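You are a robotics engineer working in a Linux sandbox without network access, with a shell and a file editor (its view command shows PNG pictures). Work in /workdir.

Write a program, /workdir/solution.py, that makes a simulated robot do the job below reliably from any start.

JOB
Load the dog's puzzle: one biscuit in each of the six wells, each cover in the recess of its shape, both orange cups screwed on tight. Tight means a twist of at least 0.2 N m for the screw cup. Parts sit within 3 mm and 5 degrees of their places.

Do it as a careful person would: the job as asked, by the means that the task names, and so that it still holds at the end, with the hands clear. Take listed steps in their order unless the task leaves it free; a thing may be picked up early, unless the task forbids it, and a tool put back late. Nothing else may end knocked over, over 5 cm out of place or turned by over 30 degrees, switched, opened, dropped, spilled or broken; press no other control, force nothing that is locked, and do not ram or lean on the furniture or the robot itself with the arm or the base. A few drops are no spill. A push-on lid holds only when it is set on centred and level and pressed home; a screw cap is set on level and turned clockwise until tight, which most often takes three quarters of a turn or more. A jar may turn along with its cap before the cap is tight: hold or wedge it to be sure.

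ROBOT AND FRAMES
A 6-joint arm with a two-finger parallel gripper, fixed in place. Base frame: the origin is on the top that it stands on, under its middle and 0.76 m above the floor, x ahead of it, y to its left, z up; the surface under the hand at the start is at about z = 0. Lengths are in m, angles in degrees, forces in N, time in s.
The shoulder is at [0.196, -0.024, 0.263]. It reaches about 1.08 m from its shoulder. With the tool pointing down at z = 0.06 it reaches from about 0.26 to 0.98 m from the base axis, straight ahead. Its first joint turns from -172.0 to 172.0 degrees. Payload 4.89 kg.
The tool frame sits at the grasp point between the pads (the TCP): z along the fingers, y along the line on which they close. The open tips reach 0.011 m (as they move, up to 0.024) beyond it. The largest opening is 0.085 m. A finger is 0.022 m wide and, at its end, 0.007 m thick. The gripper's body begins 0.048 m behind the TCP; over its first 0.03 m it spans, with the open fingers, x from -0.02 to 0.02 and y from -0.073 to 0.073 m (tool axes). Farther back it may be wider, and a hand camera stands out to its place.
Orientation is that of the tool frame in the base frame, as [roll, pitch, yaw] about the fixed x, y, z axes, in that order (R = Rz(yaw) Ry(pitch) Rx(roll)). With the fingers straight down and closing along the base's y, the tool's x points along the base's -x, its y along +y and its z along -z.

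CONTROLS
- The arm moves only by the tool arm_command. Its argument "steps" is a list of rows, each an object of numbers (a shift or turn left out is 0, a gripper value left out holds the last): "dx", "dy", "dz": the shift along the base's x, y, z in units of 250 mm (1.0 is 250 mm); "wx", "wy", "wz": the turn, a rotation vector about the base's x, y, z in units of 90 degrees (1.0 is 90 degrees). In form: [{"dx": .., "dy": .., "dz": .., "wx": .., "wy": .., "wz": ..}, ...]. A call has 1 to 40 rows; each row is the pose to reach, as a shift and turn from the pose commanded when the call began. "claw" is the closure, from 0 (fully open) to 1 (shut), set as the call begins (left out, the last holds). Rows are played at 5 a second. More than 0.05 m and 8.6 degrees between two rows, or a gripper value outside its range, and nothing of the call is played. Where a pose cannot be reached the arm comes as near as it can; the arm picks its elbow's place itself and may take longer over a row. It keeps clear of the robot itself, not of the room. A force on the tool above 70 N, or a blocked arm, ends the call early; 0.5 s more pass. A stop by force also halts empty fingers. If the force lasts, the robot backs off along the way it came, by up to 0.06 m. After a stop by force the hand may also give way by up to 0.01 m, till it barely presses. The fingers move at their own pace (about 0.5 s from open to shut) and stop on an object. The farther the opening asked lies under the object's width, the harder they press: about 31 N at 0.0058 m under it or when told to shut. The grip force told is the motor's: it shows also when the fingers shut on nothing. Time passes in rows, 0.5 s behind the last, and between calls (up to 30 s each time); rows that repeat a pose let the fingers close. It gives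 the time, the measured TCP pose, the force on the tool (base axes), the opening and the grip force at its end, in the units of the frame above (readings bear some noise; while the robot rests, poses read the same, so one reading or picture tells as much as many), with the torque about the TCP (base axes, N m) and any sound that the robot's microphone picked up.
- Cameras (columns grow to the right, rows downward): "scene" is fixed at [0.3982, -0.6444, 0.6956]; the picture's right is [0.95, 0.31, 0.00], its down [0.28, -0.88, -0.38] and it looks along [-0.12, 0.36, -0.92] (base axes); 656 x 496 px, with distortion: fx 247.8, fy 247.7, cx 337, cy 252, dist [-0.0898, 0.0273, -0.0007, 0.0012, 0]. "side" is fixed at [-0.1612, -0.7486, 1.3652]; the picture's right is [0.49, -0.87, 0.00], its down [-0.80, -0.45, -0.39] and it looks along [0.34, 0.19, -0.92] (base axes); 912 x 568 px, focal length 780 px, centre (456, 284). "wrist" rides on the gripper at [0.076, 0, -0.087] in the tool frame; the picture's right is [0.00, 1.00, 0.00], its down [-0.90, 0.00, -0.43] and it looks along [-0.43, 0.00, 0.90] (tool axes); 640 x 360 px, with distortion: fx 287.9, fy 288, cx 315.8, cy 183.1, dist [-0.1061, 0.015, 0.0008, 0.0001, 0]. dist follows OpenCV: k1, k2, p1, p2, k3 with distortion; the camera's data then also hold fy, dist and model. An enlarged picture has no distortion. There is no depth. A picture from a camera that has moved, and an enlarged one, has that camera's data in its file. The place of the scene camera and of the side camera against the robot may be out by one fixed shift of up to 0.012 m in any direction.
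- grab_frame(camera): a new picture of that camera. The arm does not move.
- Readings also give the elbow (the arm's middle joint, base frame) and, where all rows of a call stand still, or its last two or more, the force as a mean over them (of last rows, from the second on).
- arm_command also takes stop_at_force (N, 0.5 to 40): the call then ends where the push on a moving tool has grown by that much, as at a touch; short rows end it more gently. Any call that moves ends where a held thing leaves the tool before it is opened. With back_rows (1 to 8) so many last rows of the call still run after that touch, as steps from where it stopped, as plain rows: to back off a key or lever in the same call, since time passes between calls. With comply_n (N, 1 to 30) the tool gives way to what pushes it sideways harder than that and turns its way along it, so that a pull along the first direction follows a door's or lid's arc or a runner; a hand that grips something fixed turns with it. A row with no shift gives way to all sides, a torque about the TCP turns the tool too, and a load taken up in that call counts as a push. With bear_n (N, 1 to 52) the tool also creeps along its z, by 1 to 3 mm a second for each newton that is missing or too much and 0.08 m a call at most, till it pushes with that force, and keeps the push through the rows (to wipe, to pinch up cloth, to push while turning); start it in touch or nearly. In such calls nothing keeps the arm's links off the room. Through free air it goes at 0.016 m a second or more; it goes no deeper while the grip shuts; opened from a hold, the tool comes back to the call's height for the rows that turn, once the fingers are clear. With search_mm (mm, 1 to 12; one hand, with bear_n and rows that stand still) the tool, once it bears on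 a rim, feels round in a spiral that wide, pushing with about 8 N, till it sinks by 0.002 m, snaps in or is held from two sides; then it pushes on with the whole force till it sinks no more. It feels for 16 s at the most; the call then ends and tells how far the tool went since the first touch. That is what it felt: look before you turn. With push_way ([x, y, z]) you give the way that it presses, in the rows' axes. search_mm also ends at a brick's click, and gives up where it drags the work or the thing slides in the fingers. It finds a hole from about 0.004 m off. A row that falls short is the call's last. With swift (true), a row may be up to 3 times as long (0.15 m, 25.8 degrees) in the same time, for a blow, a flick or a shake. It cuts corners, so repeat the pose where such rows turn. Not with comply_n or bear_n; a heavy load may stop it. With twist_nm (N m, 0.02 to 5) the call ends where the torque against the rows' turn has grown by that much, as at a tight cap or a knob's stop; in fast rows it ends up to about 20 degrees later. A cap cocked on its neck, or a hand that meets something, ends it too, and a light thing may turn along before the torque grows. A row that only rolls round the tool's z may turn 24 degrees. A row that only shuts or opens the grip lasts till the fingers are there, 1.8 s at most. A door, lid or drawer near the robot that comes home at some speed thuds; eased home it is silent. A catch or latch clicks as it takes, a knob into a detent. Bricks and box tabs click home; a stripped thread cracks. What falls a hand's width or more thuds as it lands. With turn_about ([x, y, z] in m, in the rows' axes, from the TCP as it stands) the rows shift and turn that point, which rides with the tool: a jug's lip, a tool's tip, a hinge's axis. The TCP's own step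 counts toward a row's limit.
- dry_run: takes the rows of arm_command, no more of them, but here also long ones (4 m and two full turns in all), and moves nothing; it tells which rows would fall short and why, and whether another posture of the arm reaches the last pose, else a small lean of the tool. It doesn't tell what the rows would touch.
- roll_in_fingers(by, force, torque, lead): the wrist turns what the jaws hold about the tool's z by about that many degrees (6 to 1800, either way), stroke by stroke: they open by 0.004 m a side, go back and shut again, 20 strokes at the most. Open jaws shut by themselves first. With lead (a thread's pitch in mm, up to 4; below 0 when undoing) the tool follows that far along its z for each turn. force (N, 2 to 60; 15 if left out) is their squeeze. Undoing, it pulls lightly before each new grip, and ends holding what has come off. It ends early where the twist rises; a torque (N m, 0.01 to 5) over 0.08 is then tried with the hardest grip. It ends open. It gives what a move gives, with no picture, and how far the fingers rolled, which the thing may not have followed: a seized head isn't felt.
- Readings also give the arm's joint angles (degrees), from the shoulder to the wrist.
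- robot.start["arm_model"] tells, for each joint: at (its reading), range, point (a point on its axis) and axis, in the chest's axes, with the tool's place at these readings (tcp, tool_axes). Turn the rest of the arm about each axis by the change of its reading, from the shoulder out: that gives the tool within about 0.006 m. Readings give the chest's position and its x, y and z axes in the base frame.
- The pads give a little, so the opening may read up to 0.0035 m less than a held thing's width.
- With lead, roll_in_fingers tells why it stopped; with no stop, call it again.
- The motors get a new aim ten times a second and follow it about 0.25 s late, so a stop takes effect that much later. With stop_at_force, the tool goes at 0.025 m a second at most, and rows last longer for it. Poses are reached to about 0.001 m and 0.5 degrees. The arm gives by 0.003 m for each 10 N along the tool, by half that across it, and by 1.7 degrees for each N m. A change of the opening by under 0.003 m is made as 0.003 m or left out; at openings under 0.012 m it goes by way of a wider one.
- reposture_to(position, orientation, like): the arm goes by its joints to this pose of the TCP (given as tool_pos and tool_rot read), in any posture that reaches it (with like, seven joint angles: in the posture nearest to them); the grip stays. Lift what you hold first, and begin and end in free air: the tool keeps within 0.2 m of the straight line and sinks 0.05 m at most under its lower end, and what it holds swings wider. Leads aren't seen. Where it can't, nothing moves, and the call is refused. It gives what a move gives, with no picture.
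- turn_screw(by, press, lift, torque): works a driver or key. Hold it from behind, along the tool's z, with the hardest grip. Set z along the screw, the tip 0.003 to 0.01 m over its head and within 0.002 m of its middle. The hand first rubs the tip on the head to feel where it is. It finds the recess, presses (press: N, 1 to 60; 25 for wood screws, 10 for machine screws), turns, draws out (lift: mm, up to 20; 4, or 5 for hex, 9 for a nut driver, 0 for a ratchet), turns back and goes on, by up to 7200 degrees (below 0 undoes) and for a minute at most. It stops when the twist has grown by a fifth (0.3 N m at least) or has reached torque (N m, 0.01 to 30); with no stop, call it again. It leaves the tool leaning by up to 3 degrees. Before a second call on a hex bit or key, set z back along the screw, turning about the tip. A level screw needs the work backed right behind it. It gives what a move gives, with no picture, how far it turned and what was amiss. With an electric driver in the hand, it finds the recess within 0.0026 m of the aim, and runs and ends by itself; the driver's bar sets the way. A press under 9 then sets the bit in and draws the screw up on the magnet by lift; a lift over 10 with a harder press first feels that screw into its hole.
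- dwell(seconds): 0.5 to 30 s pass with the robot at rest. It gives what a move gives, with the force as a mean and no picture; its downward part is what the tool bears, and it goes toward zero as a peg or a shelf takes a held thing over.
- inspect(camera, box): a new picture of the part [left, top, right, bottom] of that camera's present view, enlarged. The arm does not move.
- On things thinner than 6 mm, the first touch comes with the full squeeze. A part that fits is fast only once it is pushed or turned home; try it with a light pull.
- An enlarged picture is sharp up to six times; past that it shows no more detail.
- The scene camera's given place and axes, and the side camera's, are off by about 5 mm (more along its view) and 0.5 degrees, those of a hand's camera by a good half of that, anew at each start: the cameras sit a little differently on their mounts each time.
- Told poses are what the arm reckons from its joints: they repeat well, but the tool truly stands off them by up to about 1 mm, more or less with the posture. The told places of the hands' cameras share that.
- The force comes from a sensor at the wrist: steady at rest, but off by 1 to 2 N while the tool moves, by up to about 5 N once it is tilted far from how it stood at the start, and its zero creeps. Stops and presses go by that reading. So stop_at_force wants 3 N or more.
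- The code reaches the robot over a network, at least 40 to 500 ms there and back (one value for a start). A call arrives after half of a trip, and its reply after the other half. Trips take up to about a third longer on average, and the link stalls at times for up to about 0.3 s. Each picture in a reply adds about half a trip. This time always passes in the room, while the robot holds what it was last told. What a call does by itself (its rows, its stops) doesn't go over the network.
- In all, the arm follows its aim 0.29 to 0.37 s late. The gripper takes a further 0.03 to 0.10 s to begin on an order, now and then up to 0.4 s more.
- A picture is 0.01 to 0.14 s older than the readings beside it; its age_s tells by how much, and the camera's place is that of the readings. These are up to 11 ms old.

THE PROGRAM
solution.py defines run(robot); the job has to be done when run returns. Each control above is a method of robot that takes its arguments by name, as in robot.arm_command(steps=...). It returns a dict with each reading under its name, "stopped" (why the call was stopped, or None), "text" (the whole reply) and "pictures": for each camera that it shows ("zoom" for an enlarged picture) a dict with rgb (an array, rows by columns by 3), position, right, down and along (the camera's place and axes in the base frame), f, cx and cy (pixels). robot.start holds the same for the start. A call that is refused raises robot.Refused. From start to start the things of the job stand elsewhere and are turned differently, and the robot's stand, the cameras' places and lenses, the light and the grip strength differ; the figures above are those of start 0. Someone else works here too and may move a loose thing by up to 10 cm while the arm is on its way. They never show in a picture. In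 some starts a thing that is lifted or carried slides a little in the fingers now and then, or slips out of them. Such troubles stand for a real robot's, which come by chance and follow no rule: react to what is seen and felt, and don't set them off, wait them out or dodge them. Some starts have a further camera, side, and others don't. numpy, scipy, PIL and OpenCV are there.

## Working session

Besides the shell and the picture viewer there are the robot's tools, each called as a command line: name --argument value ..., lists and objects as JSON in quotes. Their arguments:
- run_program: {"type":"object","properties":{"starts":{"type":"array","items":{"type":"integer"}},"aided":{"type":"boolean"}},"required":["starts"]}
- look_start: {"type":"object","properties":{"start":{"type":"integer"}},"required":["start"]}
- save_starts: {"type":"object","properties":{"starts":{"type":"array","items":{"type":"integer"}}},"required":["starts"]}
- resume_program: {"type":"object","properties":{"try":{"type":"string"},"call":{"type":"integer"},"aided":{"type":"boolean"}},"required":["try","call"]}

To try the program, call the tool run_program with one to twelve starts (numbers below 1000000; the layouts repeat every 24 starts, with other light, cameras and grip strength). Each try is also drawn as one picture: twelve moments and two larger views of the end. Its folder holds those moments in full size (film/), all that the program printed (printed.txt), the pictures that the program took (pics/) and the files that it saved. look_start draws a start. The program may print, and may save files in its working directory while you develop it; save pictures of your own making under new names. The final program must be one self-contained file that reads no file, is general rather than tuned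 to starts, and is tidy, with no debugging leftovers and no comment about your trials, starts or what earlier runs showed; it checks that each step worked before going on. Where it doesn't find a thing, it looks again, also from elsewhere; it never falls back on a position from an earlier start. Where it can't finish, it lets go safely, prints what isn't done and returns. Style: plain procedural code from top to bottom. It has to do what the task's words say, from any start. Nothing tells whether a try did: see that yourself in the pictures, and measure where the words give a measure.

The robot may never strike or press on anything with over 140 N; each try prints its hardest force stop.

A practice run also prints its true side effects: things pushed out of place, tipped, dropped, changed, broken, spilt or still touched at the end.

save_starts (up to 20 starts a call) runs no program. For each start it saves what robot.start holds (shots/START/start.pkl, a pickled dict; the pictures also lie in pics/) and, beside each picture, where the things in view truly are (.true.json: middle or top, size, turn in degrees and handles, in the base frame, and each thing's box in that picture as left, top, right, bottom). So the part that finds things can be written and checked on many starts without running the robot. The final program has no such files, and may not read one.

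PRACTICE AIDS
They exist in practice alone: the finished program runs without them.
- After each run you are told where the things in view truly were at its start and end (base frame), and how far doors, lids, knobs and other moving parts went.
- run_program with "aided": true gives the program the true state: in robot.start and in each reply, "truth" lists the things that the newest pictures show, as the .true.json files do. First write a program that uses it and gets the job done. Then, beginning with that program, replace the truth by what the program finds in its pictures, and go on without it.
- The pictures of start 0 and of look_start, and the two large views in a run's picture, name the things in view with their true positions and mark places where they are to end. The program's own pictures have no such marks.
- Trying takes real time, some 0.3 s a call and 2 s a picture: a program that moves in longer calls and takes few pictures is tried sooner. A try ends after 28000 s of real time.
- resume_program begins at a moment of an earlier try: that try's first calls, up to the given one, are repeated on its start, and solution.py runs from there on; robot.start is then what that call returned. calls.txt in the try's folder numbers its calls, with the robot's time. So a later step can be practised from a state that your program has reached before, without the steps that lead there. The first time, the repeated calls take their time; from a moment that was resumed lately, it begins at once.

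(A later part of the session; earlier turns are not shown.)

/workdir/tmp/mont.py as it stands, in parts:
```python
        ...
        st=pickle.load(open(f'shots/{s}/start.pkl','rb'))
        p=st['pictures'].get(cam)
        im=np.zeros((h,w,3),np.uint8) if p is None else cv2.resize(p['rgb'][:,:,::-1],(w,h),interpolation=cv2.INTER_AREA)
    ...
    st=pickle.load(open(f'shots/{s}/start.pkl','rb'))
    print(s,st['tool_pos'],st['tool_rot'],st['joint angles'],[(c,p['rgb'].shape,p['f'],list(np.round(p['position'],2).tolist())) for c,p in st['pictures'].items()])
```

View /workdir/tmp/m_scene0.png

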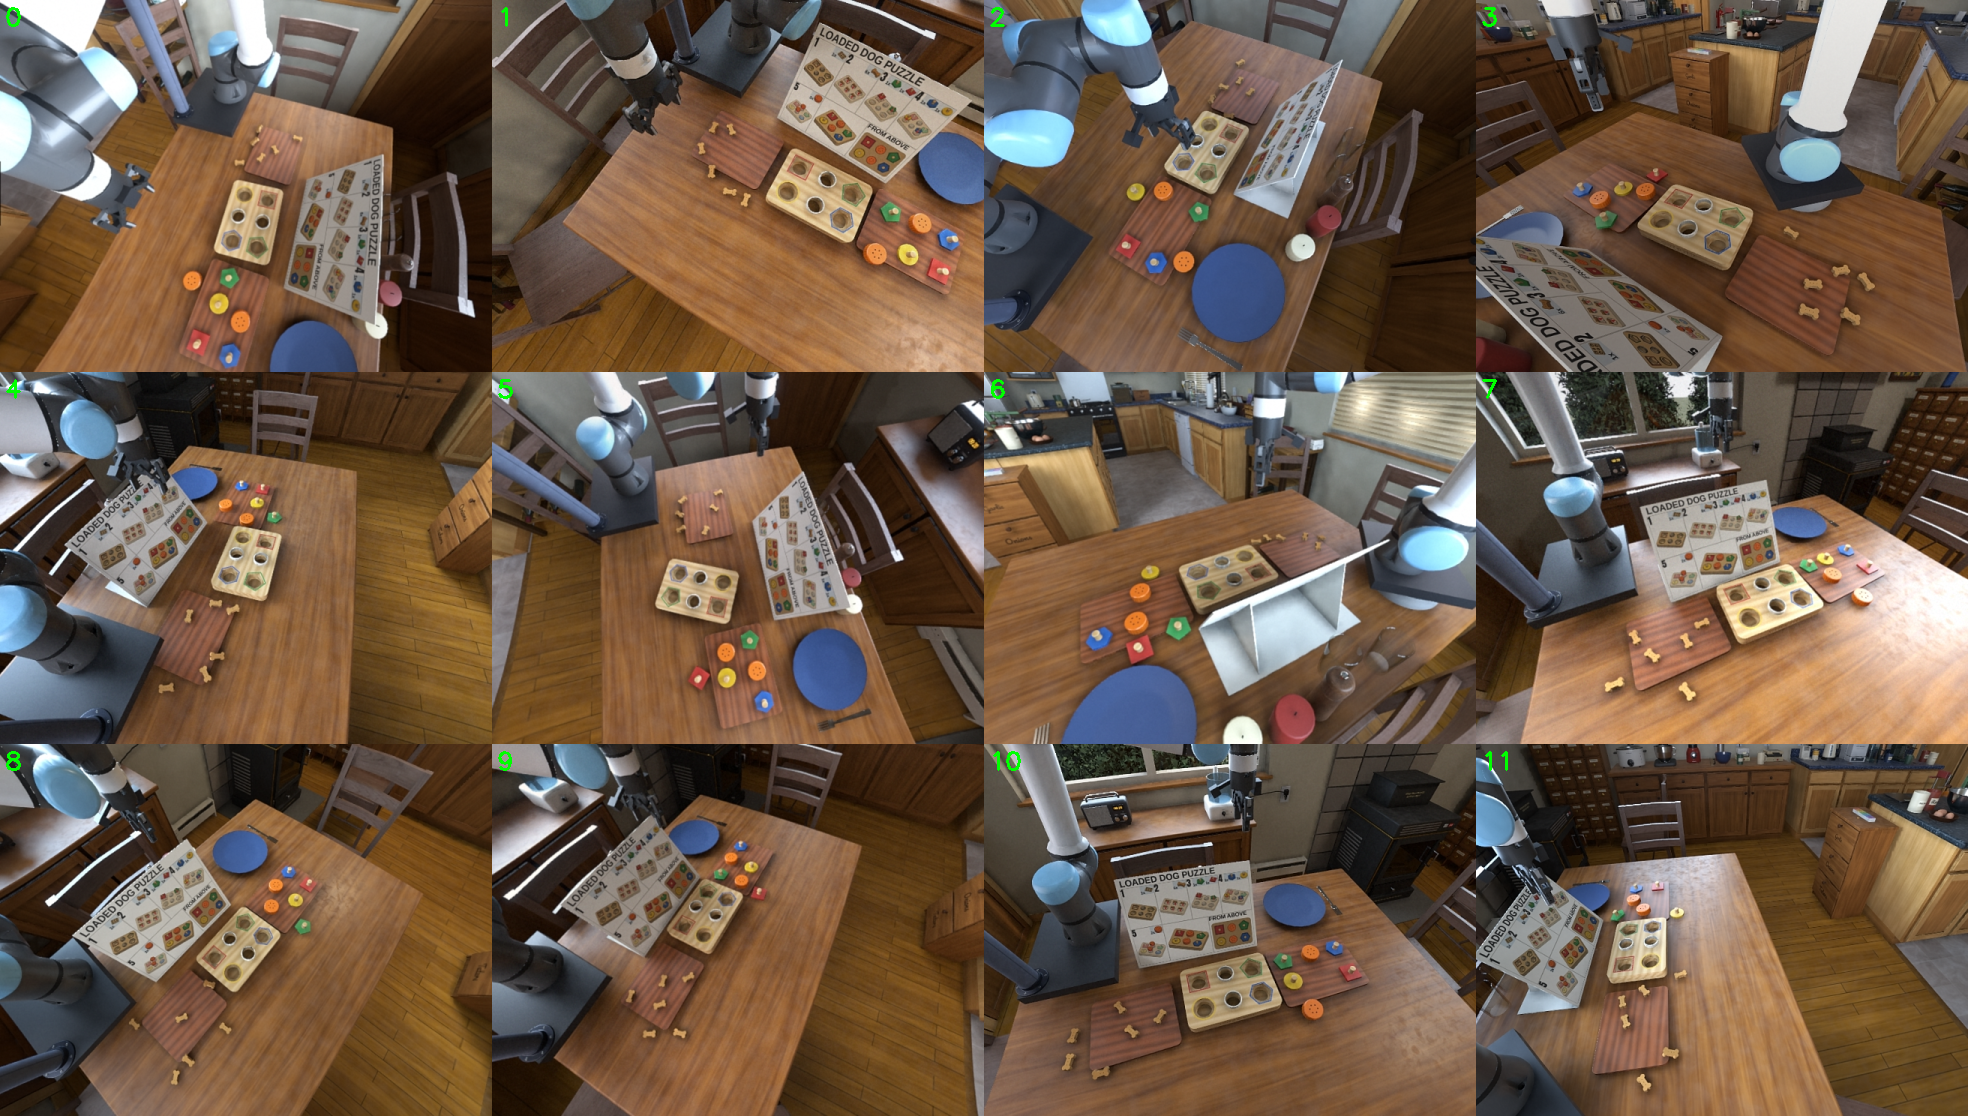

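View /workdir/tmp/m_side0.png

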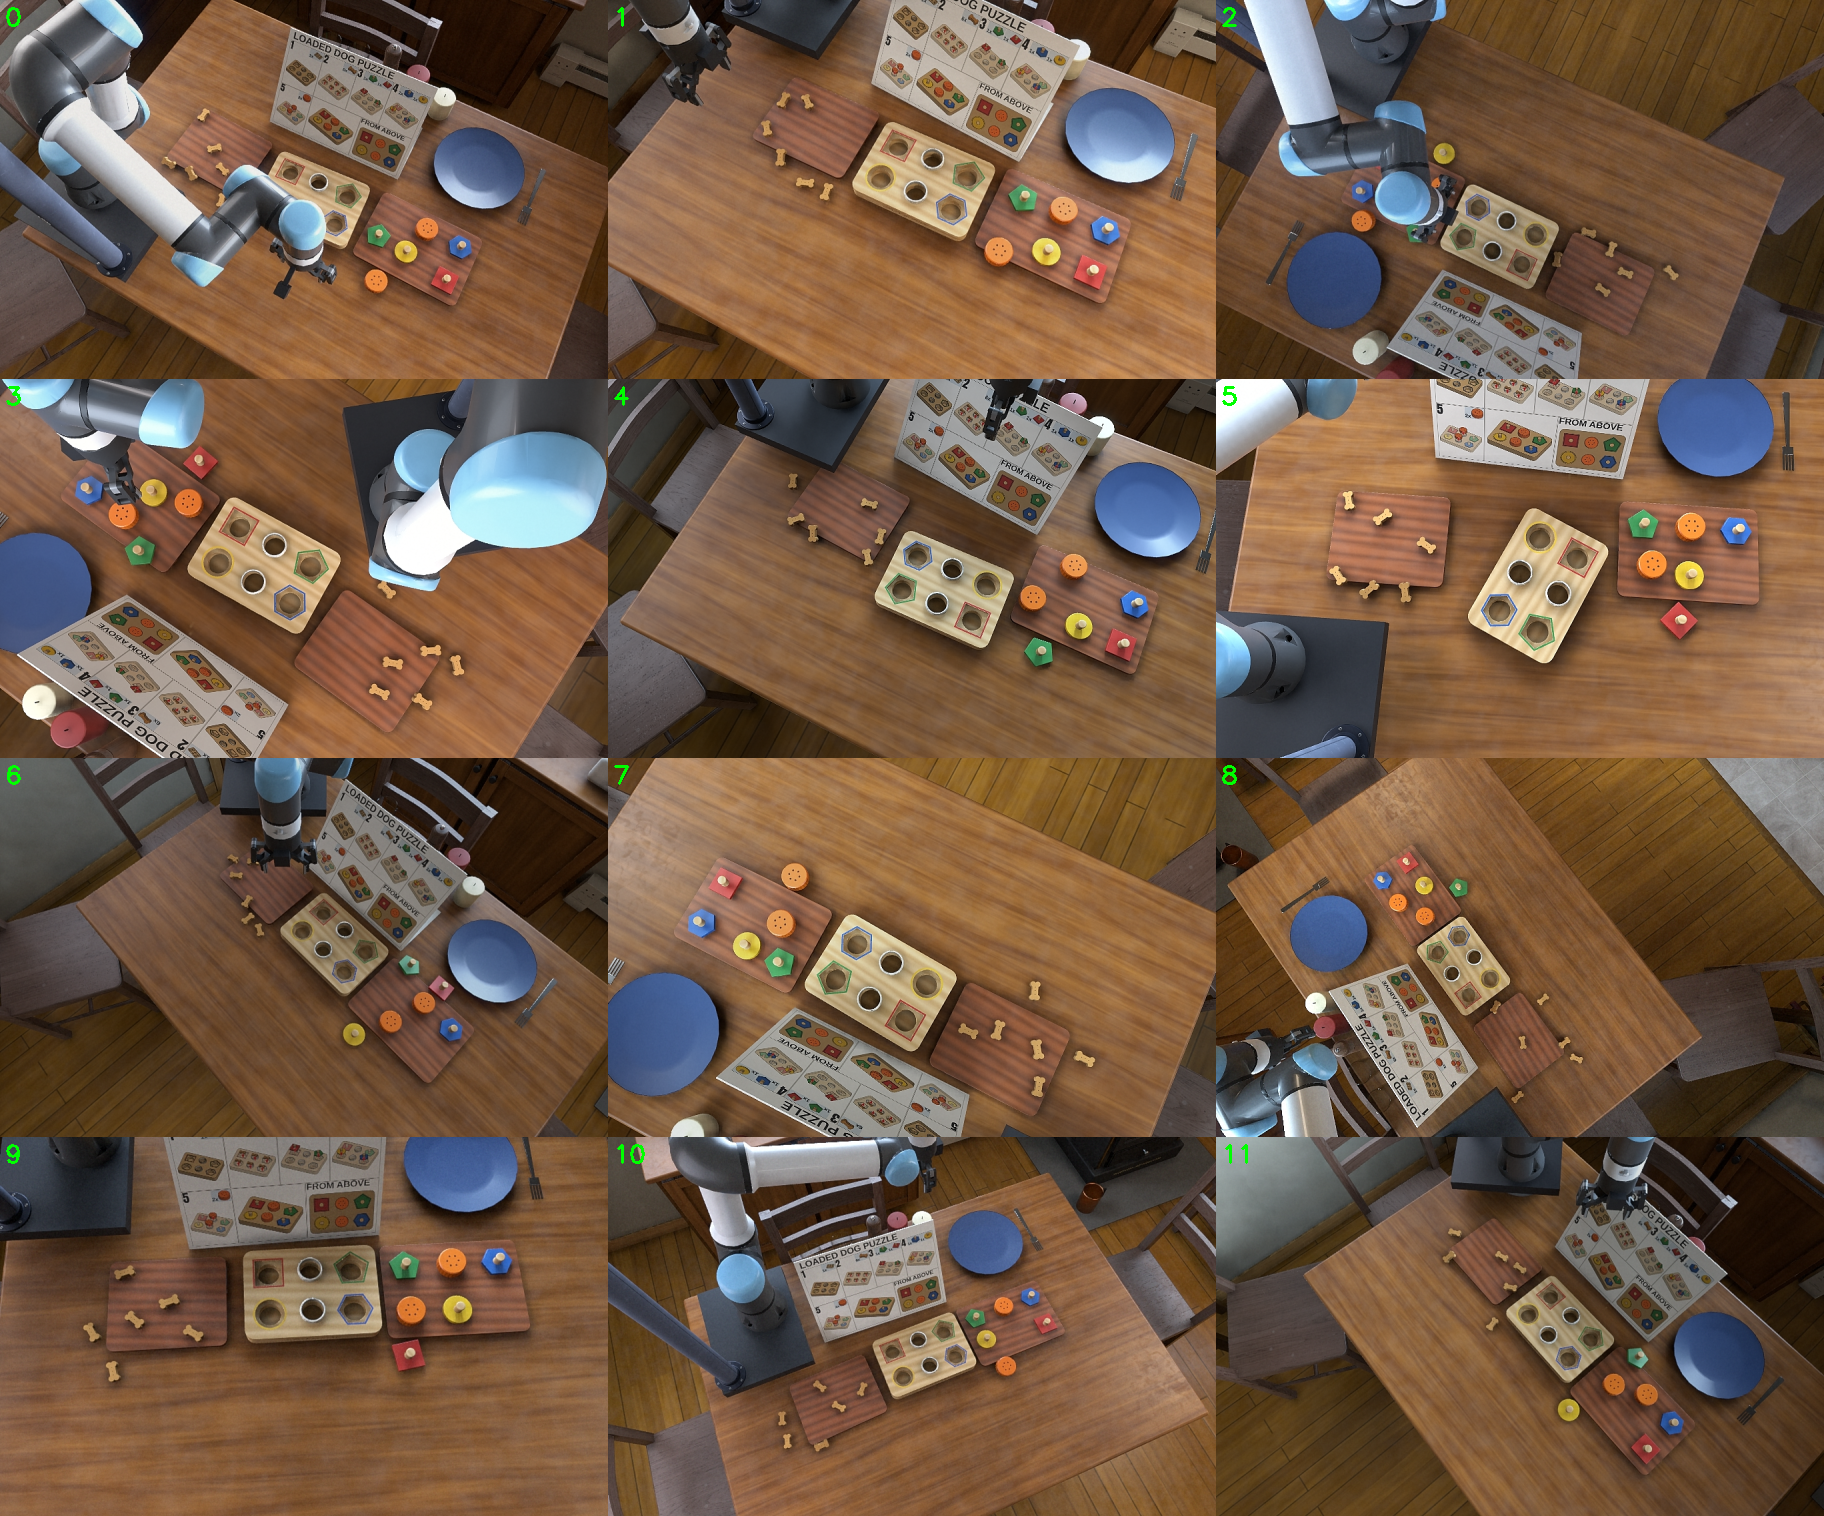

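View /workdir/tmp/m_scene1.png

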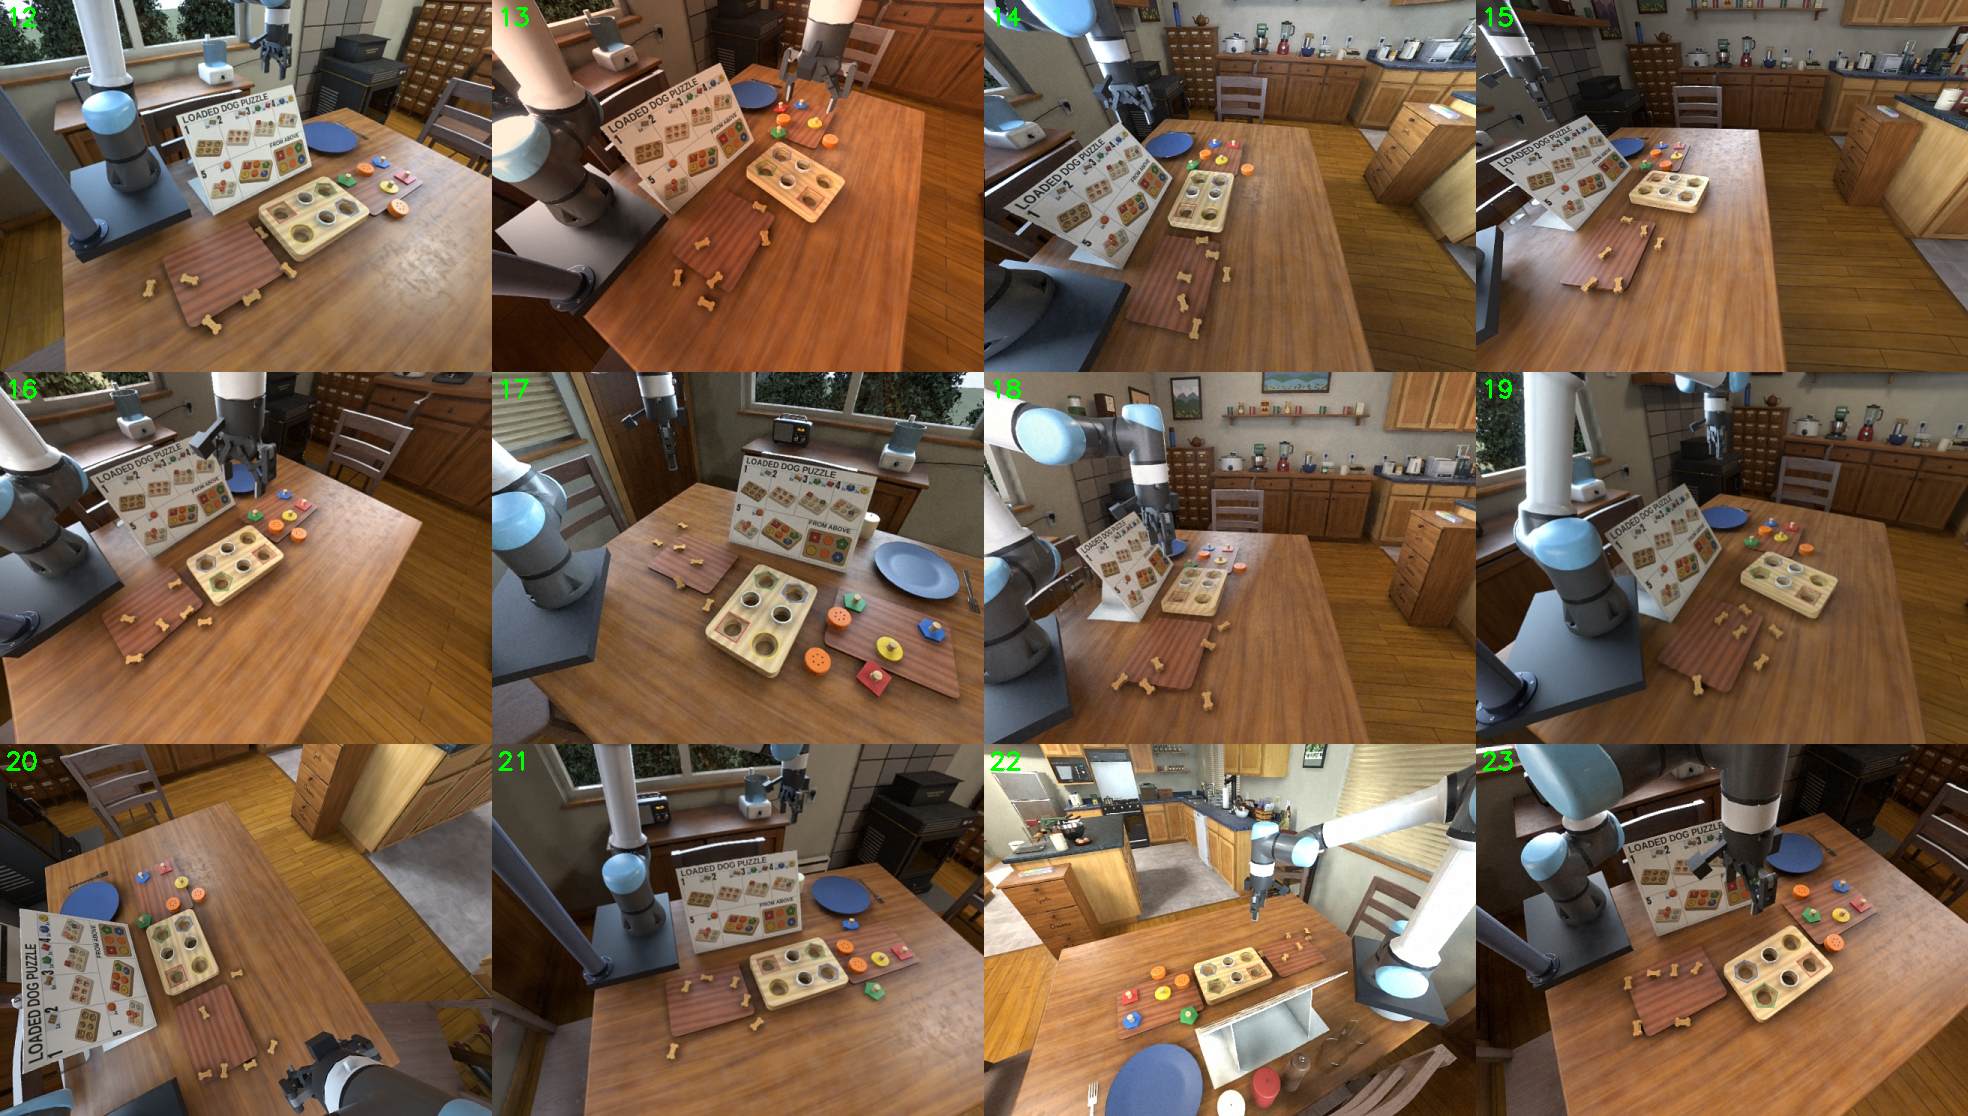

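```bash
cd /workdir && cat > tmp/tr.py <<'E'
import json,glob,numpy as np
def truth(s):
    out=[]
    for f in glob.glob(f'/workdir/shots/{s}/pics/*.true.json'):
        for t in json.load(open(f))['things']:
            if not any(o['name']==t['name'] and o['centre']==t['centre'] for o in out): out.append(t)
    return out
if __name__=='__main__':
  names=set()
  for s in range(24):
    T=truth(s)
    names|={(t['name'],tuple(t['size'])) for t in T}
    p=[t for t in T if t['name']=='dog puzzle'][0]
    b=[t for t in T if t['name']=='bone biscuit']
    c=[t for t in T if 'cover' in t['name'] and 'board' not in t['name'] or 'cup' in t['name']]
    r=lambda t:np.hypot(*t['centre'][:2])
    a=lambda t:np.degrees(np.arctan2(t['centre'][1],t['centre'][0]))
    print(s,p['centre'],p['yaw'],'nb',len(b),'tilt',[t['tilt'] for t in b if t['tilt']],'r %.2f-%.2f'%(min(map(r,b)),max(map(r,b))),'az %.0f..%.0f'%(min(map(a,b)),max(map(a,b))),'| nc',len(c),'tilt',[(t['name'],t['tilt']) for t in c if t['tilt']],'r %.2f-%.2f'%(min(map(r,c)),max(map(r,c))),'az %.0f..%.0f'%(min(map(a,c)),max(map(a,c))), 'zmin',min(t['foot_top_z'][0] for t in T))
  for n in sorted(names):print(n)
E
python3 tmp/tr.py
```

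```text
0 [0.329, -0.508, 0.024] -85.0 nb 6 tilt [36, 31] r 0.25-0.42 az -54..-13 | nc 6 tilt [] r 0.78-1.01 az -75..-64 zmin -0.001
1 [0.513, -0.367, 0.024] 1.0 nb 6 tilt [17] r 0.35-0.59 az -74..-56 | nc 6 tilt [] r 0.80-1.01 az -32..-18 zmin -0.001
2 [0.58, -0.35, 0.024] 180.0 nb 6 tilt [24, 28] r 0.82-1.08 az -24..-13 | nc 6 tilt [('screw cup', 13)] r 0.35-0.57 az -66..-32 zmin -0.001
3 [0.369, 0.074, 0.024] 141.0 nb 6 tilt [17] r 0.21-0.42 az 55..90 | nc 6 tilt [] r 0.51-0.74 az -21..0 zmin 0.0
4 [0.51, -0.354, 0.024] -179.0 nb 6 tilt [28] r 0.26-0.48 az -80..-43 | nc 6 tilt [] r 0.76-0.97 az -27..-12 zmin -0.001
5 [0.256, -0.508, 0.024] 155.0 nb 6 tilt [18, 17] r 0.26-0.42 az -46..-12 | nc 6 tilt [] r 0.81-1.01 az -76..-61 zmin -0.001
6 [0.58, 0.156, 0.024] 45.0 nb 6 tilt [19] r 0.32-0.54 az -31..-8 | nc 6 tilt [('square cover', 12), ('pentagon cover', 15)] r 0.75-0.96 az 14..33 zmin 0.0
7 [0.507, -0.36, 0.024] -4.0 nb 6 tilt [] r 0.33-0.53 az -84..-50 | nc 6 tilt [] r 0.78-1.01 az -32..-18 zmin 0.0
8 [0.52, -0.35, 0.024] 0.0 nb 6 tilt [18, 27] r 0.25-0.56 az -83..-45 | nc 6 tilt [] r 0.81-1.01 az -33..-18 zmin -0.001
9 [0.52, -0.35, 0.024] 0.0 nb 6 tilt [] r 0.31-0.50 az -82..-57 | nc 6 tilt [] r 0.78-0.97 az -35..-18 zmin 0.0
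10 [0.47, -0.3, 0.024] 0.0 nb 6 tilt [31] r 0.30-0.45 az -91..-52 | nc 6 tilt [('screw cup', 10)] r 0.72-0.94 az -32..-16 zmin -0.002
11 [0.58, 0.156, 0.024] 45.0 nb 6 tilt [25] r 0.34-0.58 az -36..3 | nc 6 tilt [('pentagon cover', 16)] r 0.76-0.99 az 13..31 zmin -0.001
12 [0.47, -0.35, 0.024] 0.0 nb 6 tilt [22, 38, 17] r 0.32-0.54 az -91..-47 | nc 6 tilt [('screw cup', 12)] r 0.74-0.96 az -34..-19 zmin -0.001
13 [0.495, -0.441, 0.024] 78.0 nb 6 tilt [28] r 0.32-0.52 az -84..-49 | nc 6 tilt [('square cover', 13)] r 0.75-0.97 az -33..-15 zmin -0.001
14 [0.52, -0.3, 0.024] 0.0 nb 6 tilt [] r 0.37-0.50 az -75..-45 | nc 6 tilt [('pentagon cover', 15)] r 0.74-0.99 az -32..-14 zmin -0.001
15 [0.685, 0.044, 0.024] -54.0 nb 6 tilt [] r 0.36-0.55 az -32..-1 | nc 6 tilt [] r 0.75-1.00 az 17..28 zmin 0.0
16 [0.46, -0.359, 0.024] 172.0 nb 6 tilt [] r 0.30-0.51 az -81..-47 | nc 6 tilt [] r 0.72-0.94 az -32..-16 zmin 0.0
17 [0.552, -0.173, 0.024] 42.0 nb 6 tilt [28] r 0.34-0.49 az -14..38 | nc 6 tilt [('square cover', 9)] r 0.70-1.01 az -29..-15 zmin -0.001
18 [0.615, 0.12, 0.024] 45.0 nb 6 tilt [22, 23, 21] r 0.29-0.59 az -37..-11 | nc 6 tilt [] r 0.76-1.01 az 11..27 zmin -0.001
19 [0.634, 0.029, 0.024] 121.0 nb 6 tilt [19] r 0.33-0.51 az -40..-6 | nc 6 tilt [] r 0.70-0.94 az 13..29 zmin -0.001
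20 [0.52, -0.35, 0.024] 0.0 nb 6 tilt [] r 0.30-0.61 az -80..-51 | nc 6 tilt [] r 0.75-1.01 az -34..-18 zmin 0.0
21 [0.519, -0.306, 0.024] 1.0 nb 6 tilt [] r 0.30-0.54 az -79..-43 | nc 6 tilt [('hexagon cover', 11)] r 0.77-0.99 az -31..-12 zmin 0.0
22 [0.615, 0.12, 0.024] 45.0 nb 6 tilt [16, 33, 17] r 0.41-0.54 az -40..-4 | nc 6 tilt [('pentagon cover', 16), ('screw cup', 11)] r 0.78-1.01 az 14..27 zmin -0.002
23 [0.504, -0.46, 0.024] -176.0 nb 6 tilt [27, 21] r 0.29-0.50 az -80..-49 | nc 6 tilt [('screw cup', 12)] r 0.80-1.01 az -33..-18 zmin -0.002
('biscuit board', (0.25, 0.2, 0.01))
('bone biscuit', (0.041, 0.022, 0.012))
('cover board', (0.3, 0.21, 0.01))
('dinner plate', (0.26, 0.247, 0.026))
('dog puzzle', (0.28, 0.195, 0.048))
('drinking glass', (0.072, 0.068, 0.11))
('hexagon cover', (0.066, 0.057, 0.031))
('leaflet', (0.42, 0.193, 0.265))
('pentagon cover', (0.066, 0.063, 0.031))
('pepper mill', (0.056, 0.056, 0.18))
('pillar candle', (0.068, 0.068, 0.094))
('pillar candle', (0.068, 0.068, 0.134))
('round cover', (0.06, 0.06, 0.031))
('screw cup', (0.059, 0.059, 0.023))
('square cover', (0.056, 0.056, 0.031))
```

```bash
cd /workdir && cat > solution.py <<'E'
import numpy as np, pickle
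from scipy.spatial.transform import Rotation as Rot
S={}
def rot_of(r): return Rot.from_euler('xyz',r['tool_rot'],degrees=True)
def down(yaw,pitch=0): return Rot.from_euler('z',yaw,degrees=True)*Rot.from_euler('xyz',[180,0,180],degrees=True)*Rot.from_euler('y',pitch,degrees=True)
def move(robot,p,R,claw=None,step=0.04,hold=2,**kw):
    d=np.array(p)-S['p']; w=(R*S['R'].inv()).as_rotvec(degrees=True)
    n=int(max(1,np.ceil(np.linalg.norm(d)/step),np.ceil(np.linalg.norm(w)/8)))
    rows=[]
    for i in list(range(1,n+1))+[n]*hold:
        a=d*i/n/0.25;b=w*i/n/90
        rows.append(dict(dx=a[0],dy=a[1],dz=a[2],wx=b[0],wy=b[1],wz=b[2]))
    if claw is not None: kw['claw']=claw
    r=robot.arm_command(steps=rows,**kw)
    S['p']=np.array(p,float);S['R']=R
    print(np.round(p,4),r['text'].replace('\n',' | '),list(r['pictures']))
    return r
def run(robot):
    st=robot.start
    S['p']=np.array(st['tool_pos']);S['R']=rot_of(st)
    T=st['truth']
    print([t['name'] for t in T])
    r=robot.inspect(camera='side',box=[260,0,590,170])
    print(r['text'],{k:{a:(b if a!='rgb' else b.shape) for a,b in v.items()} for k,v in r['pictures'].items()})
    pz=np.array([t for t in T if t['name']=='dog puzzle'][0]['centre'])
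    move(robot,[0.63,-0.1,0.36],down(0))
    move(robot,[pz[0],pz[1],0.36],down(0))
    move(robot,[pz[0]+0.05,pz[1],0.2],down(0,-15))
    r=robot.grab_frame(camera='wrist')
    print(r['text'])
    r=robot.inspect(camera='wrist',box=[160,0,480,240])
    print(r['text'],{k:{a:(b if a!='rgb' else b.shape) for a,b in v.items()} for k,v in r['pictures'].items()})
    move(robot,[pz[0],pz[1]-0.045,0.10],down(0))
    r=robot.grab_frame(camera='wrist')
    r=robot.inspect(camera='wrist',box=[160,60,480,300])
    move(robot,[pz[0],pz[1]-0.1,0.13],down(90))
    move(robot,[pz[0],pz[1]-0.1,0.075],down(90,-30))
    r=robot.grab_frame(camera='wrist')
    r=robot.inspect(camera='wrist',box=[160,0,480,240])
    move(robot,[pz[0],pz[1]-0.1,0.15],down(0))
    move(robot,[0.82,-0.35,0.12],down(0))
    r=robot.grab_frame(camera='wrist')
    r=robot.inspect(camera='wrist',box=[160,0,480,240])
    move(robot,[0.2,-0.36,0.12],down(0))
    r=robot.grab_frame(camera='wrist')
    r=robot.inspect(camera='wrist',box=[160,0,480,240])
    print(r['truth'])
E
```

```text
(no output)
```

run_program --starts '[9]' --aided true

```text
start 9: the program ran to its end; ended at 32 s after 20 calls; force stops 0; side effects: none; picture: runs/004_start9/film.png
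truly, at the start (base frame, m): dog puzzle middle [0.52, -0.35, 0.024], turned 0.0 degrees; bone biscuit middle [0.059, -0.406, 0.006], turned 120.0 degrees; bone biscuit middle [0.15, -0.387, 0.016], turned -41.0 degrees; bone biscuit middle [0.272, -0.423, 0.016], turned 147.0 degrees; bone biscuit middle [0.125, -0.28, 0.016], turned 18.0 degrees; bone biscuit middle [0.107, -0.492, 0.006], turned 103.0 degrees; bone biscuit middle [0.221, -0.351, 0.016], turned 18.0 degrees; square cover middle [0.713, -0.492, 0.016], turned 9.0 degrees; pentagon cover middle [0.725, -0.294, 0.026], turned 0.0 degrees; round cover middle [0.825, -0.402, 0.026], turned 0.0 degrees; hexagon cover middle [0.925, -0.298, 0.026], turned 0.0 degrees; screw cup middle [0.725, -0.402, 0.022], turned 0.0 degrees; screw cup middle [0.825, -0.298, 0.022], turned 0.0 degrees; leaflet middle [0.467, -0.125, 0.133], turned 2.0 degrees; pepper mill middle [0.522, 0.054, 0.09], turned 104.0 degrees; pillar candle middle [0.608, 0.085, 0.067], turned 0.0 degrees
truly, at the end (base frame, m): dog puzzle middle [0.52, -0.35, 0.024], turned 0.0 degrees; bone biscuit middle [0.059, -0.406, 0.006], turned 120.0 degrees; bone biscuit middle [0.15, -0.387, 0.016], turned -41.0 degrees; bone biscuit middle [0.272, -0.423, 0.016], turned 147.0 degrees; bone biscuit middle [0.125, -0.28, 0.016], turned 18.0 degrees; bone biscuit middle [0.107, -0.492, 0.006], turned 103.0 degrees; bone biscuit middle [0.221, -0.351, 0.016], turned 18.0 degrees; square cover middle [0.713, -0.492, 0.016], turned 9.0 degrees; pentagon cover middle [0.725, -0.294, 0.026], turned 0.0 degrees; round cover middle [0.825, -0.402, 0.026], turned 0.0 degrees; hexagon cover middle [0.925, -0.298, 0.026], turned 0.0 degrees; screw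 cup middle [0.725, -0.402, 0.022], turned 0.0 degrees; screw cup middle [0.825, -0.298, 0.022], turned 0.0 degrees; biscuit board middle [0.215, -0.35, 0.005], turned 0.0 degrees; leaflet middle [0.467, -0.125, 0.133], turned 2.0 degrees
 0.0] | mean force: [-1.13, -0.42, -0.07] | moment: [0.03, 0.01, 0.02] | opening: 0.0851 | grasp_force: 0.0 | joint angles: [-89.1, 5.6, 0.0, 140.2, 145.8, 89.9, -89.1] | elbow: [0.0679, -0.041, 0.686] | joints allow a turn about the tool's z of: [260.0, -80.0] | chest position: [0.0001, 0.0001, 0.2629] | chest axes: [[1.0, 0.0, 0.0], [0.0, 1.0, 0.0], [0.0, 0.0, 1.0]] []
[{'name': 'dog puzzle', 'centre': [0.52, -0.35, 0.024], 'size': [0.28, 0.195, 0.048], 'yaw': 0.0, 'tilt': 0, 'foot_top_z': [0.0, 0.048]}, {'name': 'bone biscuit', 'centre': [0.059, -0.406, 0.006], 'size': [0.041, 0.022, 0.012], 'yaw': 120.0, 'tilt': 0, 'foot_top_z': [0.0, 0.012]}, {'name': 'bone biscuit', 'centre': [0.15, -0.387, 0.016], 'size': [0.041, 0.022, 0.012], 'yaw': -41.0, 'tilt': 0, 'foot_top_z': [0.01, 0.022]}, {'name': 'bone biscuit', 'centre': [0.272, -0.423, 0.016], 'size': [0.041, 0.022, 0.012], 'yaw': 147.0, 'tilt': 0, 'foot_top_z': [0.01, 0.022]}, {'name': 'bone biscuit', 'centre': [0.125, -0.28, 0.016], 'size': [0.041, 0.022, 0.012], 'yaw': 18.0, 'tilt': 0, 'foot_top_z': [0.01, 0.022]}, {'name': 'bone biscuit', 'centre': [0.107, -0.492, 0.006], 'size': [0.041, 0.022, 0.012], 'yaw': 103.0, 'tilt': 0, 'foot_top_z': [0.0, 0.012]}, {'name': 'bone biscuit', 'centre': [0.221, -0.351, 0.016], 'size': [0.041, 0.022, 0.012], 'yaw': 18.0, 'tilt': 0, 'foot_top_z': [0.01, 0.022]}, {'name': 'square cover', 'centre': [0.713, -0.492, 0.016], 'size': [0.056, 0.056, 0.031], 'yaw': 9.0, 'tilt': 0, 'foot_top_z': [0.0, 0.031]}, {'name': 'pentagon cover', 'centre': [0.725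, -0.294, 0.026], 'size': [0.066, 0.063, 0.031], 'yaw': 0.0, 'tilt': 0, 'foot_top_z': [0.01, 0.041]}, {'name': 'round cover', 'centre': [0.825, -0.402, 0.026], 'size': [0.06, 0.06, 0.031], 'yaw': 0.0, 'tilt': 0, 'foot_top_z': [0.01, 0.041]}, {'name': 'hexagon cover', 'centre': [0.925, -0.298, 0.026], 'size': [0.066, 0.057, 0.031], 'yaw': 0.0, 'tilt': 0, 'foot_top_z': [0.01, 0.041]}, {'name': 'screw cup', 'centre': [0.725, -0.402, 0.022], 'size': [0.059, 0.059, 0.023], 'yaw': 0.0, 'tilt': 0, 'foot_top_z': [0.01, 0.033]}, {'name': 'screw cup', 'centre': [0.825, -0.298, 0.022], 'size': [0.059, 0.059, 0.023], 'yaw': 0.0, 'tilt': 0, 'foot_top_z': [0.01, 0.033]}, {'name': 'biscuit board', 'centre': [0.215, -0.35, 0.005], 'size': [0.25, 0.2, 0.01], 'yaw': 0.0, 'tilt': 0, 'foot_top_z': [0.0, 0.01]}, {'name': 'leaflet', 'centre': [0.467, -0.125, 0.133], 'size': [0.42, 0.193, 0.265], 'yaw': 2.0, 'tilt': 0, 'foot_top_z': [0.0, 0.265]}]
```

```bash
cd /workdir/runs/004_start9 && ls . pics; cut -c1-700 printed.txt | head -14; cat calls.txt | cut -c1-200 | head -8
```

```text
.:
calls.txt
film
film.png
pics
printed.txt
solution.py

pics:
000_scene.json
000_scene.png
000_side.json
000_side.png
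000_wrist.json
000_wrist.png
001_zoom.json
001_zoom.png
006_wrist.json
006_wrist.png
007_zoom.json
007_zoom.png
009_wrist.json
009_wrist.png
010_zoom.json
010_zoom.png
014_wrist.json
014_wrist.png
015_zoom.json
015_zoom.png
019_wrist.json
019_wrist.png
020_zoom.json
020_zoom.png
023_wrist.json
023_wrist.png
024_zoom.json
024_zoom.png
['dog puzzle', 'bone biscuit', 'bone biscuit', 'bone biscuit', 'bone biscuit', 'bone biscuit', 'bone biscuit', 'square cover', 'pentagon cover', 'round cover', 'hexagon cover', 'screw cup', 'screw cup', 'leaflet', 'pepper mill', 'pillar candle']
2.76 times; it has an f, cx and cy of its own {'zoom': {'position': array([ 0.4827, -0.7166,  1.054 ]), 'right': array([ 0.9984, -0.0573,  0.    ]), 'down': array([-0.055 , -0.957 , -0.2849]), 'along': array([ 0.0163,  0.2844, -0.9586]), 'f': 2156.4, 'cx': 541.7, 'cy': 784.9, 'age_s': 0.021, 'rgb': (568, 912, 3)}}
[ 0.63 -0.1   0.36] t: 2.2 | tool_pos: [0.6299, -0.1007, 0.3602] | tool_rot: [180.0, 0.1, -180.0] | wrist_force: [0.0, -0.8, -0.4] | mean force: [-0.56, -0.25, 0.05] | moment: [0.13, -0.01, -0.02] | opening: 0.0851 | grasp_force: 0.0 | joint angles: [-23.4, 10.7, 0.0, 90.9, 101.6, 90.0, -23.4] | elbow: [0.1351, -0.025, 0.681] | joints allow a turn about the tool's z of: [190.0, -150.0] | chest position: [0.0001, 0.0001, 0.2629] | chest axes: [[1.0, 0.0, 0.0], [0.0, 1.0, 0.0], [0.0, 0.0, 1.0]] []
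[ 0.52 -0.35  0.36] t: 4.9 | tool_pos: [0.5198, -0.3508, 0.3598] | tool_rot: [180.0, 0.1, -180.0] | wrist_force: [0.1, -0.6, 0.5] | mean force: [-0.26, -1.02, 0.32] | moment: [0.08, 0.01, 0.02] | opening: 0.0851 | grasp_force: 0.0 | joint angles: [-50.7, 10.6, 0.0, 91.0, 101.7, 90.0, -50.7] | elbow: [0.115, -0.0559, 0.681] | joints allow a turn about the tool's z of: [220.0, -120.0] | chest position: [0.0001, 0.0001, 0.2629] | chest axes: [[1.0, 0.0, 0.0], [0.0, 1.0, 0.0], [0.0, 0.0, 1.0]] []
[ 0.57 -0.35  0.2 ] t: 7.3 | tool_pos: [0.57, -0.3501, 0.2001] | tool_rot: [-180.0, 14.9, -180.0] | wrist_force: [0.2, -0.5, -0.1] | mean force: [0.66, -0.59, -0.4] | moment: [0.07, 0.01, 0.04] | opening: 0.0851 | grasp_force: 0.1 | joint angles: [-51.7, 20.2, 0.0, 108.3, 137.9, 78.4, -50.7] | elbow: [0.1573, -0.1109, 0.6618] | joints allow a turn about the tool's z of: [220.0, -120.0] | chest position: [0.0001, 0.0001, 0.2629] | chest axes: [[1.0, 0.0, 0.0], [0.0, 1.0, 0.0], [0.0, 0.0, 1.0]] []
taken
1.39 times; it has an f, cx and cy of its own {'zoom': {'position': array([ 0.4741, -0.3492,  0.2633]), 'right': array([ 3.e-04,  1.e+00, -4.e-04]), 'down': array([0.7615, 0.    , 0.6482]), 'along': array([ 6.482e-01, -5.000e-04, -7.615e-01]), 'f': 398.9, 'cx': 313.1, 'cy': 276.4, 'age_s': 0.02, 'rgb': (358, 640, 3)}}
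[ 0.52  -0.395  0.1  ] t: 10.5 | tool_pos: [0.5202, -0.3953, 0.1003] | tool_rot: [-179.9, -0.1, -180.0] | wrist_force: [-0.7, -1.0, 0.4] | mean force: [-0.83, -1.14, -0.08] | moment: [0.13, -0.11, 0.01] | opening: 0.0851 | grasp_force: 0.1 | joint angles: [-53.4, 31.4, 0.0, 105.0, 136.3, 90.2, -53.4] | elbow: [0.198, -0.1732, 0.6261] | joints allow a turn about the tool's z of: [220.0, -120.0] | chest position: [0.0001, 0.0001, 0.2629] | chest axes: [[1.0, 0.0, 0.0], [0.0, 1.0, 0.0], [0.0, 0.0, 1.0]] []
[ 0.52 -0.45  0.13] t: 15.3 | tool_pos: [0.52, -0.4499, 0.1298] | tool_rot: [-180.0, 0.0, -90.1] | wrist_force: [0.0, -0.8, -0.6] | mean force: [-0.05, -0.83, -0.26] | moment: [0.13, 0.0, 0.0] | opening: 0.0851 | grasp_force: 0.1 | joint angles: [-56.4, 32.4, 0.0, 97.3, 129.7, 90.0, -146.2] | elbow: [0.192, -0.1862, 0.6219] | joints allow a turn about the tool's z of: [320.0, -20.0] | chest position: [0.0001, 0.0001, 0.2629] | chest axes: [[1.0, 0.0, 0.0], [0.0, 1.0, 0.0], [0.0, 0.0, 1.0]] []
[ 0.52  -0.45   0.075] t: 17.5 | tool_pos: [0.5203, -0.4503, 0.0753] | tool_rot: [-179.9, 29.8, -89.9] | wrist_force: [-0.4, 0.1, -1.3] | mean force: [-0.44, 0.77, -1.12] | moment: [0.14, -0.04, -0.03] | opening: 0.0851 | grasp_force: 0.1 | joint angles: [-61.7, 46.8, 0.0, 78.1, 98.1, 76.3, -155.0] | elbow: [0.2131, -0.2689, 0.5541] | joints allow a turn about the tool's z of: [330.0, -20.0] | chest position: [0.0001, 0.0001, 0.2629] | chest axes: [[1.0, 0.0, 0.0], [0.0, 1.0, 0.0], [0.0, 0.0, 1.0]] []
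[ 0.52 -0.45  0.15] t: 22.3 | tool_pos: [0.52, -0.45, 0.1498] | tool_rot: [-179.7, 0.0, 180.0] | wrist_force: [-0.3, -0.3, 0.1] | mean force: [-0.5, -0.36, 0.14] | moment: [0.05, -0.06, 0.0] | opening: 0.0851 | grasp_force: 0.0 | joint angles: [-56.3, 30.6, 0.0, 96.6, 127.5, 90.1, -56.4] | elbow: [0.1859, -0.1761, 0.629] | joints allow a turn about the tool's z of: [230.0, -110.0] | chest position: [0.0001, 0.0001, 0.2629] | chest axes: [[1.0, 0.0, 0.0], [0.0, 1.0, 0.0], [0.0, 0.0, 1.0]] []
[ 0.82 -0.35  0.12] t: 25.3 | tool_pos: [0.8198, -0.3504, 0.1198] | tool_rot: [-180.0, 0.1, -180.0] | wrist_force: [-1.2, 0.0, 0.1] | mean force: [-0.21, -0.01, 0.29] | moment: [0.01, -0.19, 0.01] | opening: 0.0851 | grasp_force: 0.0 | joint angles: [-34.0, 57.0, 0.0, 52.7, 109.8, 90.0, -34.0] | elbow: [0.3599, -0.1929, 0.4939] | joints allow a turn about the tool's z of: [210.0, -140.0] | chest position: [0.0001, 0.0001, 0.2629] | chest axes: [[1.0, 0.0001, 0.0], [-0.0001, 1.0, 0.0], [0.0, 0.0, 1.0]] []
[ 0.2  -0.36  0.12] t: 31.0 | tool_pos: [0.2002, -0.3599, 0.1197] | tool_rot: [-179.9, 0.1, -180.0] | wrist_force: [0.2, -0.1, 0.0] | mean force: [-1.13, -0.42, -0.07] | moment: [0.03, 0.01, 0.02] | opening: 0.0851 | grasp_force: 0.0 | joint angles: [-89.1, 5.6, 0.0, 140.2, 145.8, 89.9, -89.1] | elbow: [0.0679, -0.041, 0.686] | joints allow a turn about the tool's z of: [260.0, -80.0] | chest position: [0.0001, 0.0001, 0.2629] | chest axes: [[1.0, 0.0, 0.0], [0.0, 1.0, 0.0], [0.0, 0.0, 1.0]] []
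[{'name': 'dog puzzle', 'centre': [0.52, -0.35, 0.024], 'size': [0.28, 0.195, 0.048], 'yaw': 0.0, 'tilt': 0, 'foot_top_z': [0.0, 0.048]}, {'name': 'bone biscuit', 'centre': [0.059, -0.406, 0.006], 'size': [0.041, 0.022, 0.012], 'yaw': 120.0, 'tilt': 0, 'foot_top_z': [0.0, 0.012]}, {'name': 'bone biscuit', 'centre': [0.15, -0.387, 0.016], 'size': [0.041, 0.022, 0.012], 'yaw': -41.0, 'tilt': 0, 'foot_top_z': [0.01, 0.022]}, {'name': 'bone biscuit', 'centre': [0.272, -0.423, 0.016], 'size': [0.041, 0.022, 0.012], 'yaw': 147.0, 'tilt': 0, 'foot_top_z': [0.01, 0.022]}, {'name': 'bone biscuit', 'centre': [0.125, -0.28, 0.016], 'size': [0.041, 0.022, 0.012], 'yaw': 18.0, 'tilt': 0, 'foot_top_z': [0
1 0.2 s inspect
2 2.2 s arm_command
3 4.9 s arm_command
4 7.3 s arm_command
5 7.7 s grab_frame
6 8.1 s inspect
7 10.5 s arm_command
8 10.8 s grab_frame
```

View /workdir/runs/004_start9/pics/001_zoom.png

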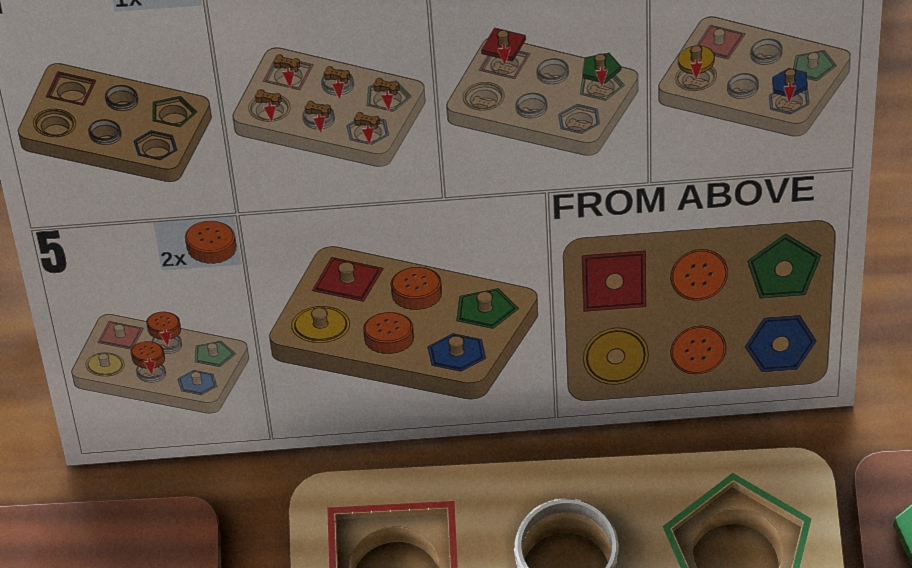

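```bash
cd /workdir && cat > tmp/mg.py <<'E'
import sys,cv2,numpy as np
# usage: mg.py out ncol scale files...
out,nc,sc=sys.argv[1],int(sys.argv[2]),float(sys.argv[3])
ims=[cv2.imread(f) for f in sys.argv[4:]]
h=max(i.shape[0] for i in ims);w=max(i.shape[1] for i in ims)
o=[]
for i,f in zip(ims,sys.argv[4:]):
    c=np.zeros((h,w,3),np.uint8);c[:i.shape[0],:i.shape[1]]=i
    c=cv2.resize(c,None,fx=sc,fy=sc,interpolation=cv2.INTER_AREA if sc<1 else cv2.INTER_CUBIC)
    cv2.putText(c,f.split('/')[-1][:-4],(3,14),0,0.45,(0,255,0),1)
    o.append(c)
while len(o)%nc:o.append(np.zeros_like(o[0]))
cv2.imwrite(out,np.vstack([np.hstack(o[i:i+nc]) for i in range(0,len(o),nc)]))
E
cd runs/004_start9/pics; python3 /workdir/tmp/mg.py /workdir/tmp/a.png 2 1 006* 007* 009* 010* 014* 015* 019* 020* 023* 024* 2>/dev/null || python3 /workdir/tmp/mg.py /workdir/tmp/a.png 2 1 $(ls *.png | tail -10)
```

```text
(no output)
```

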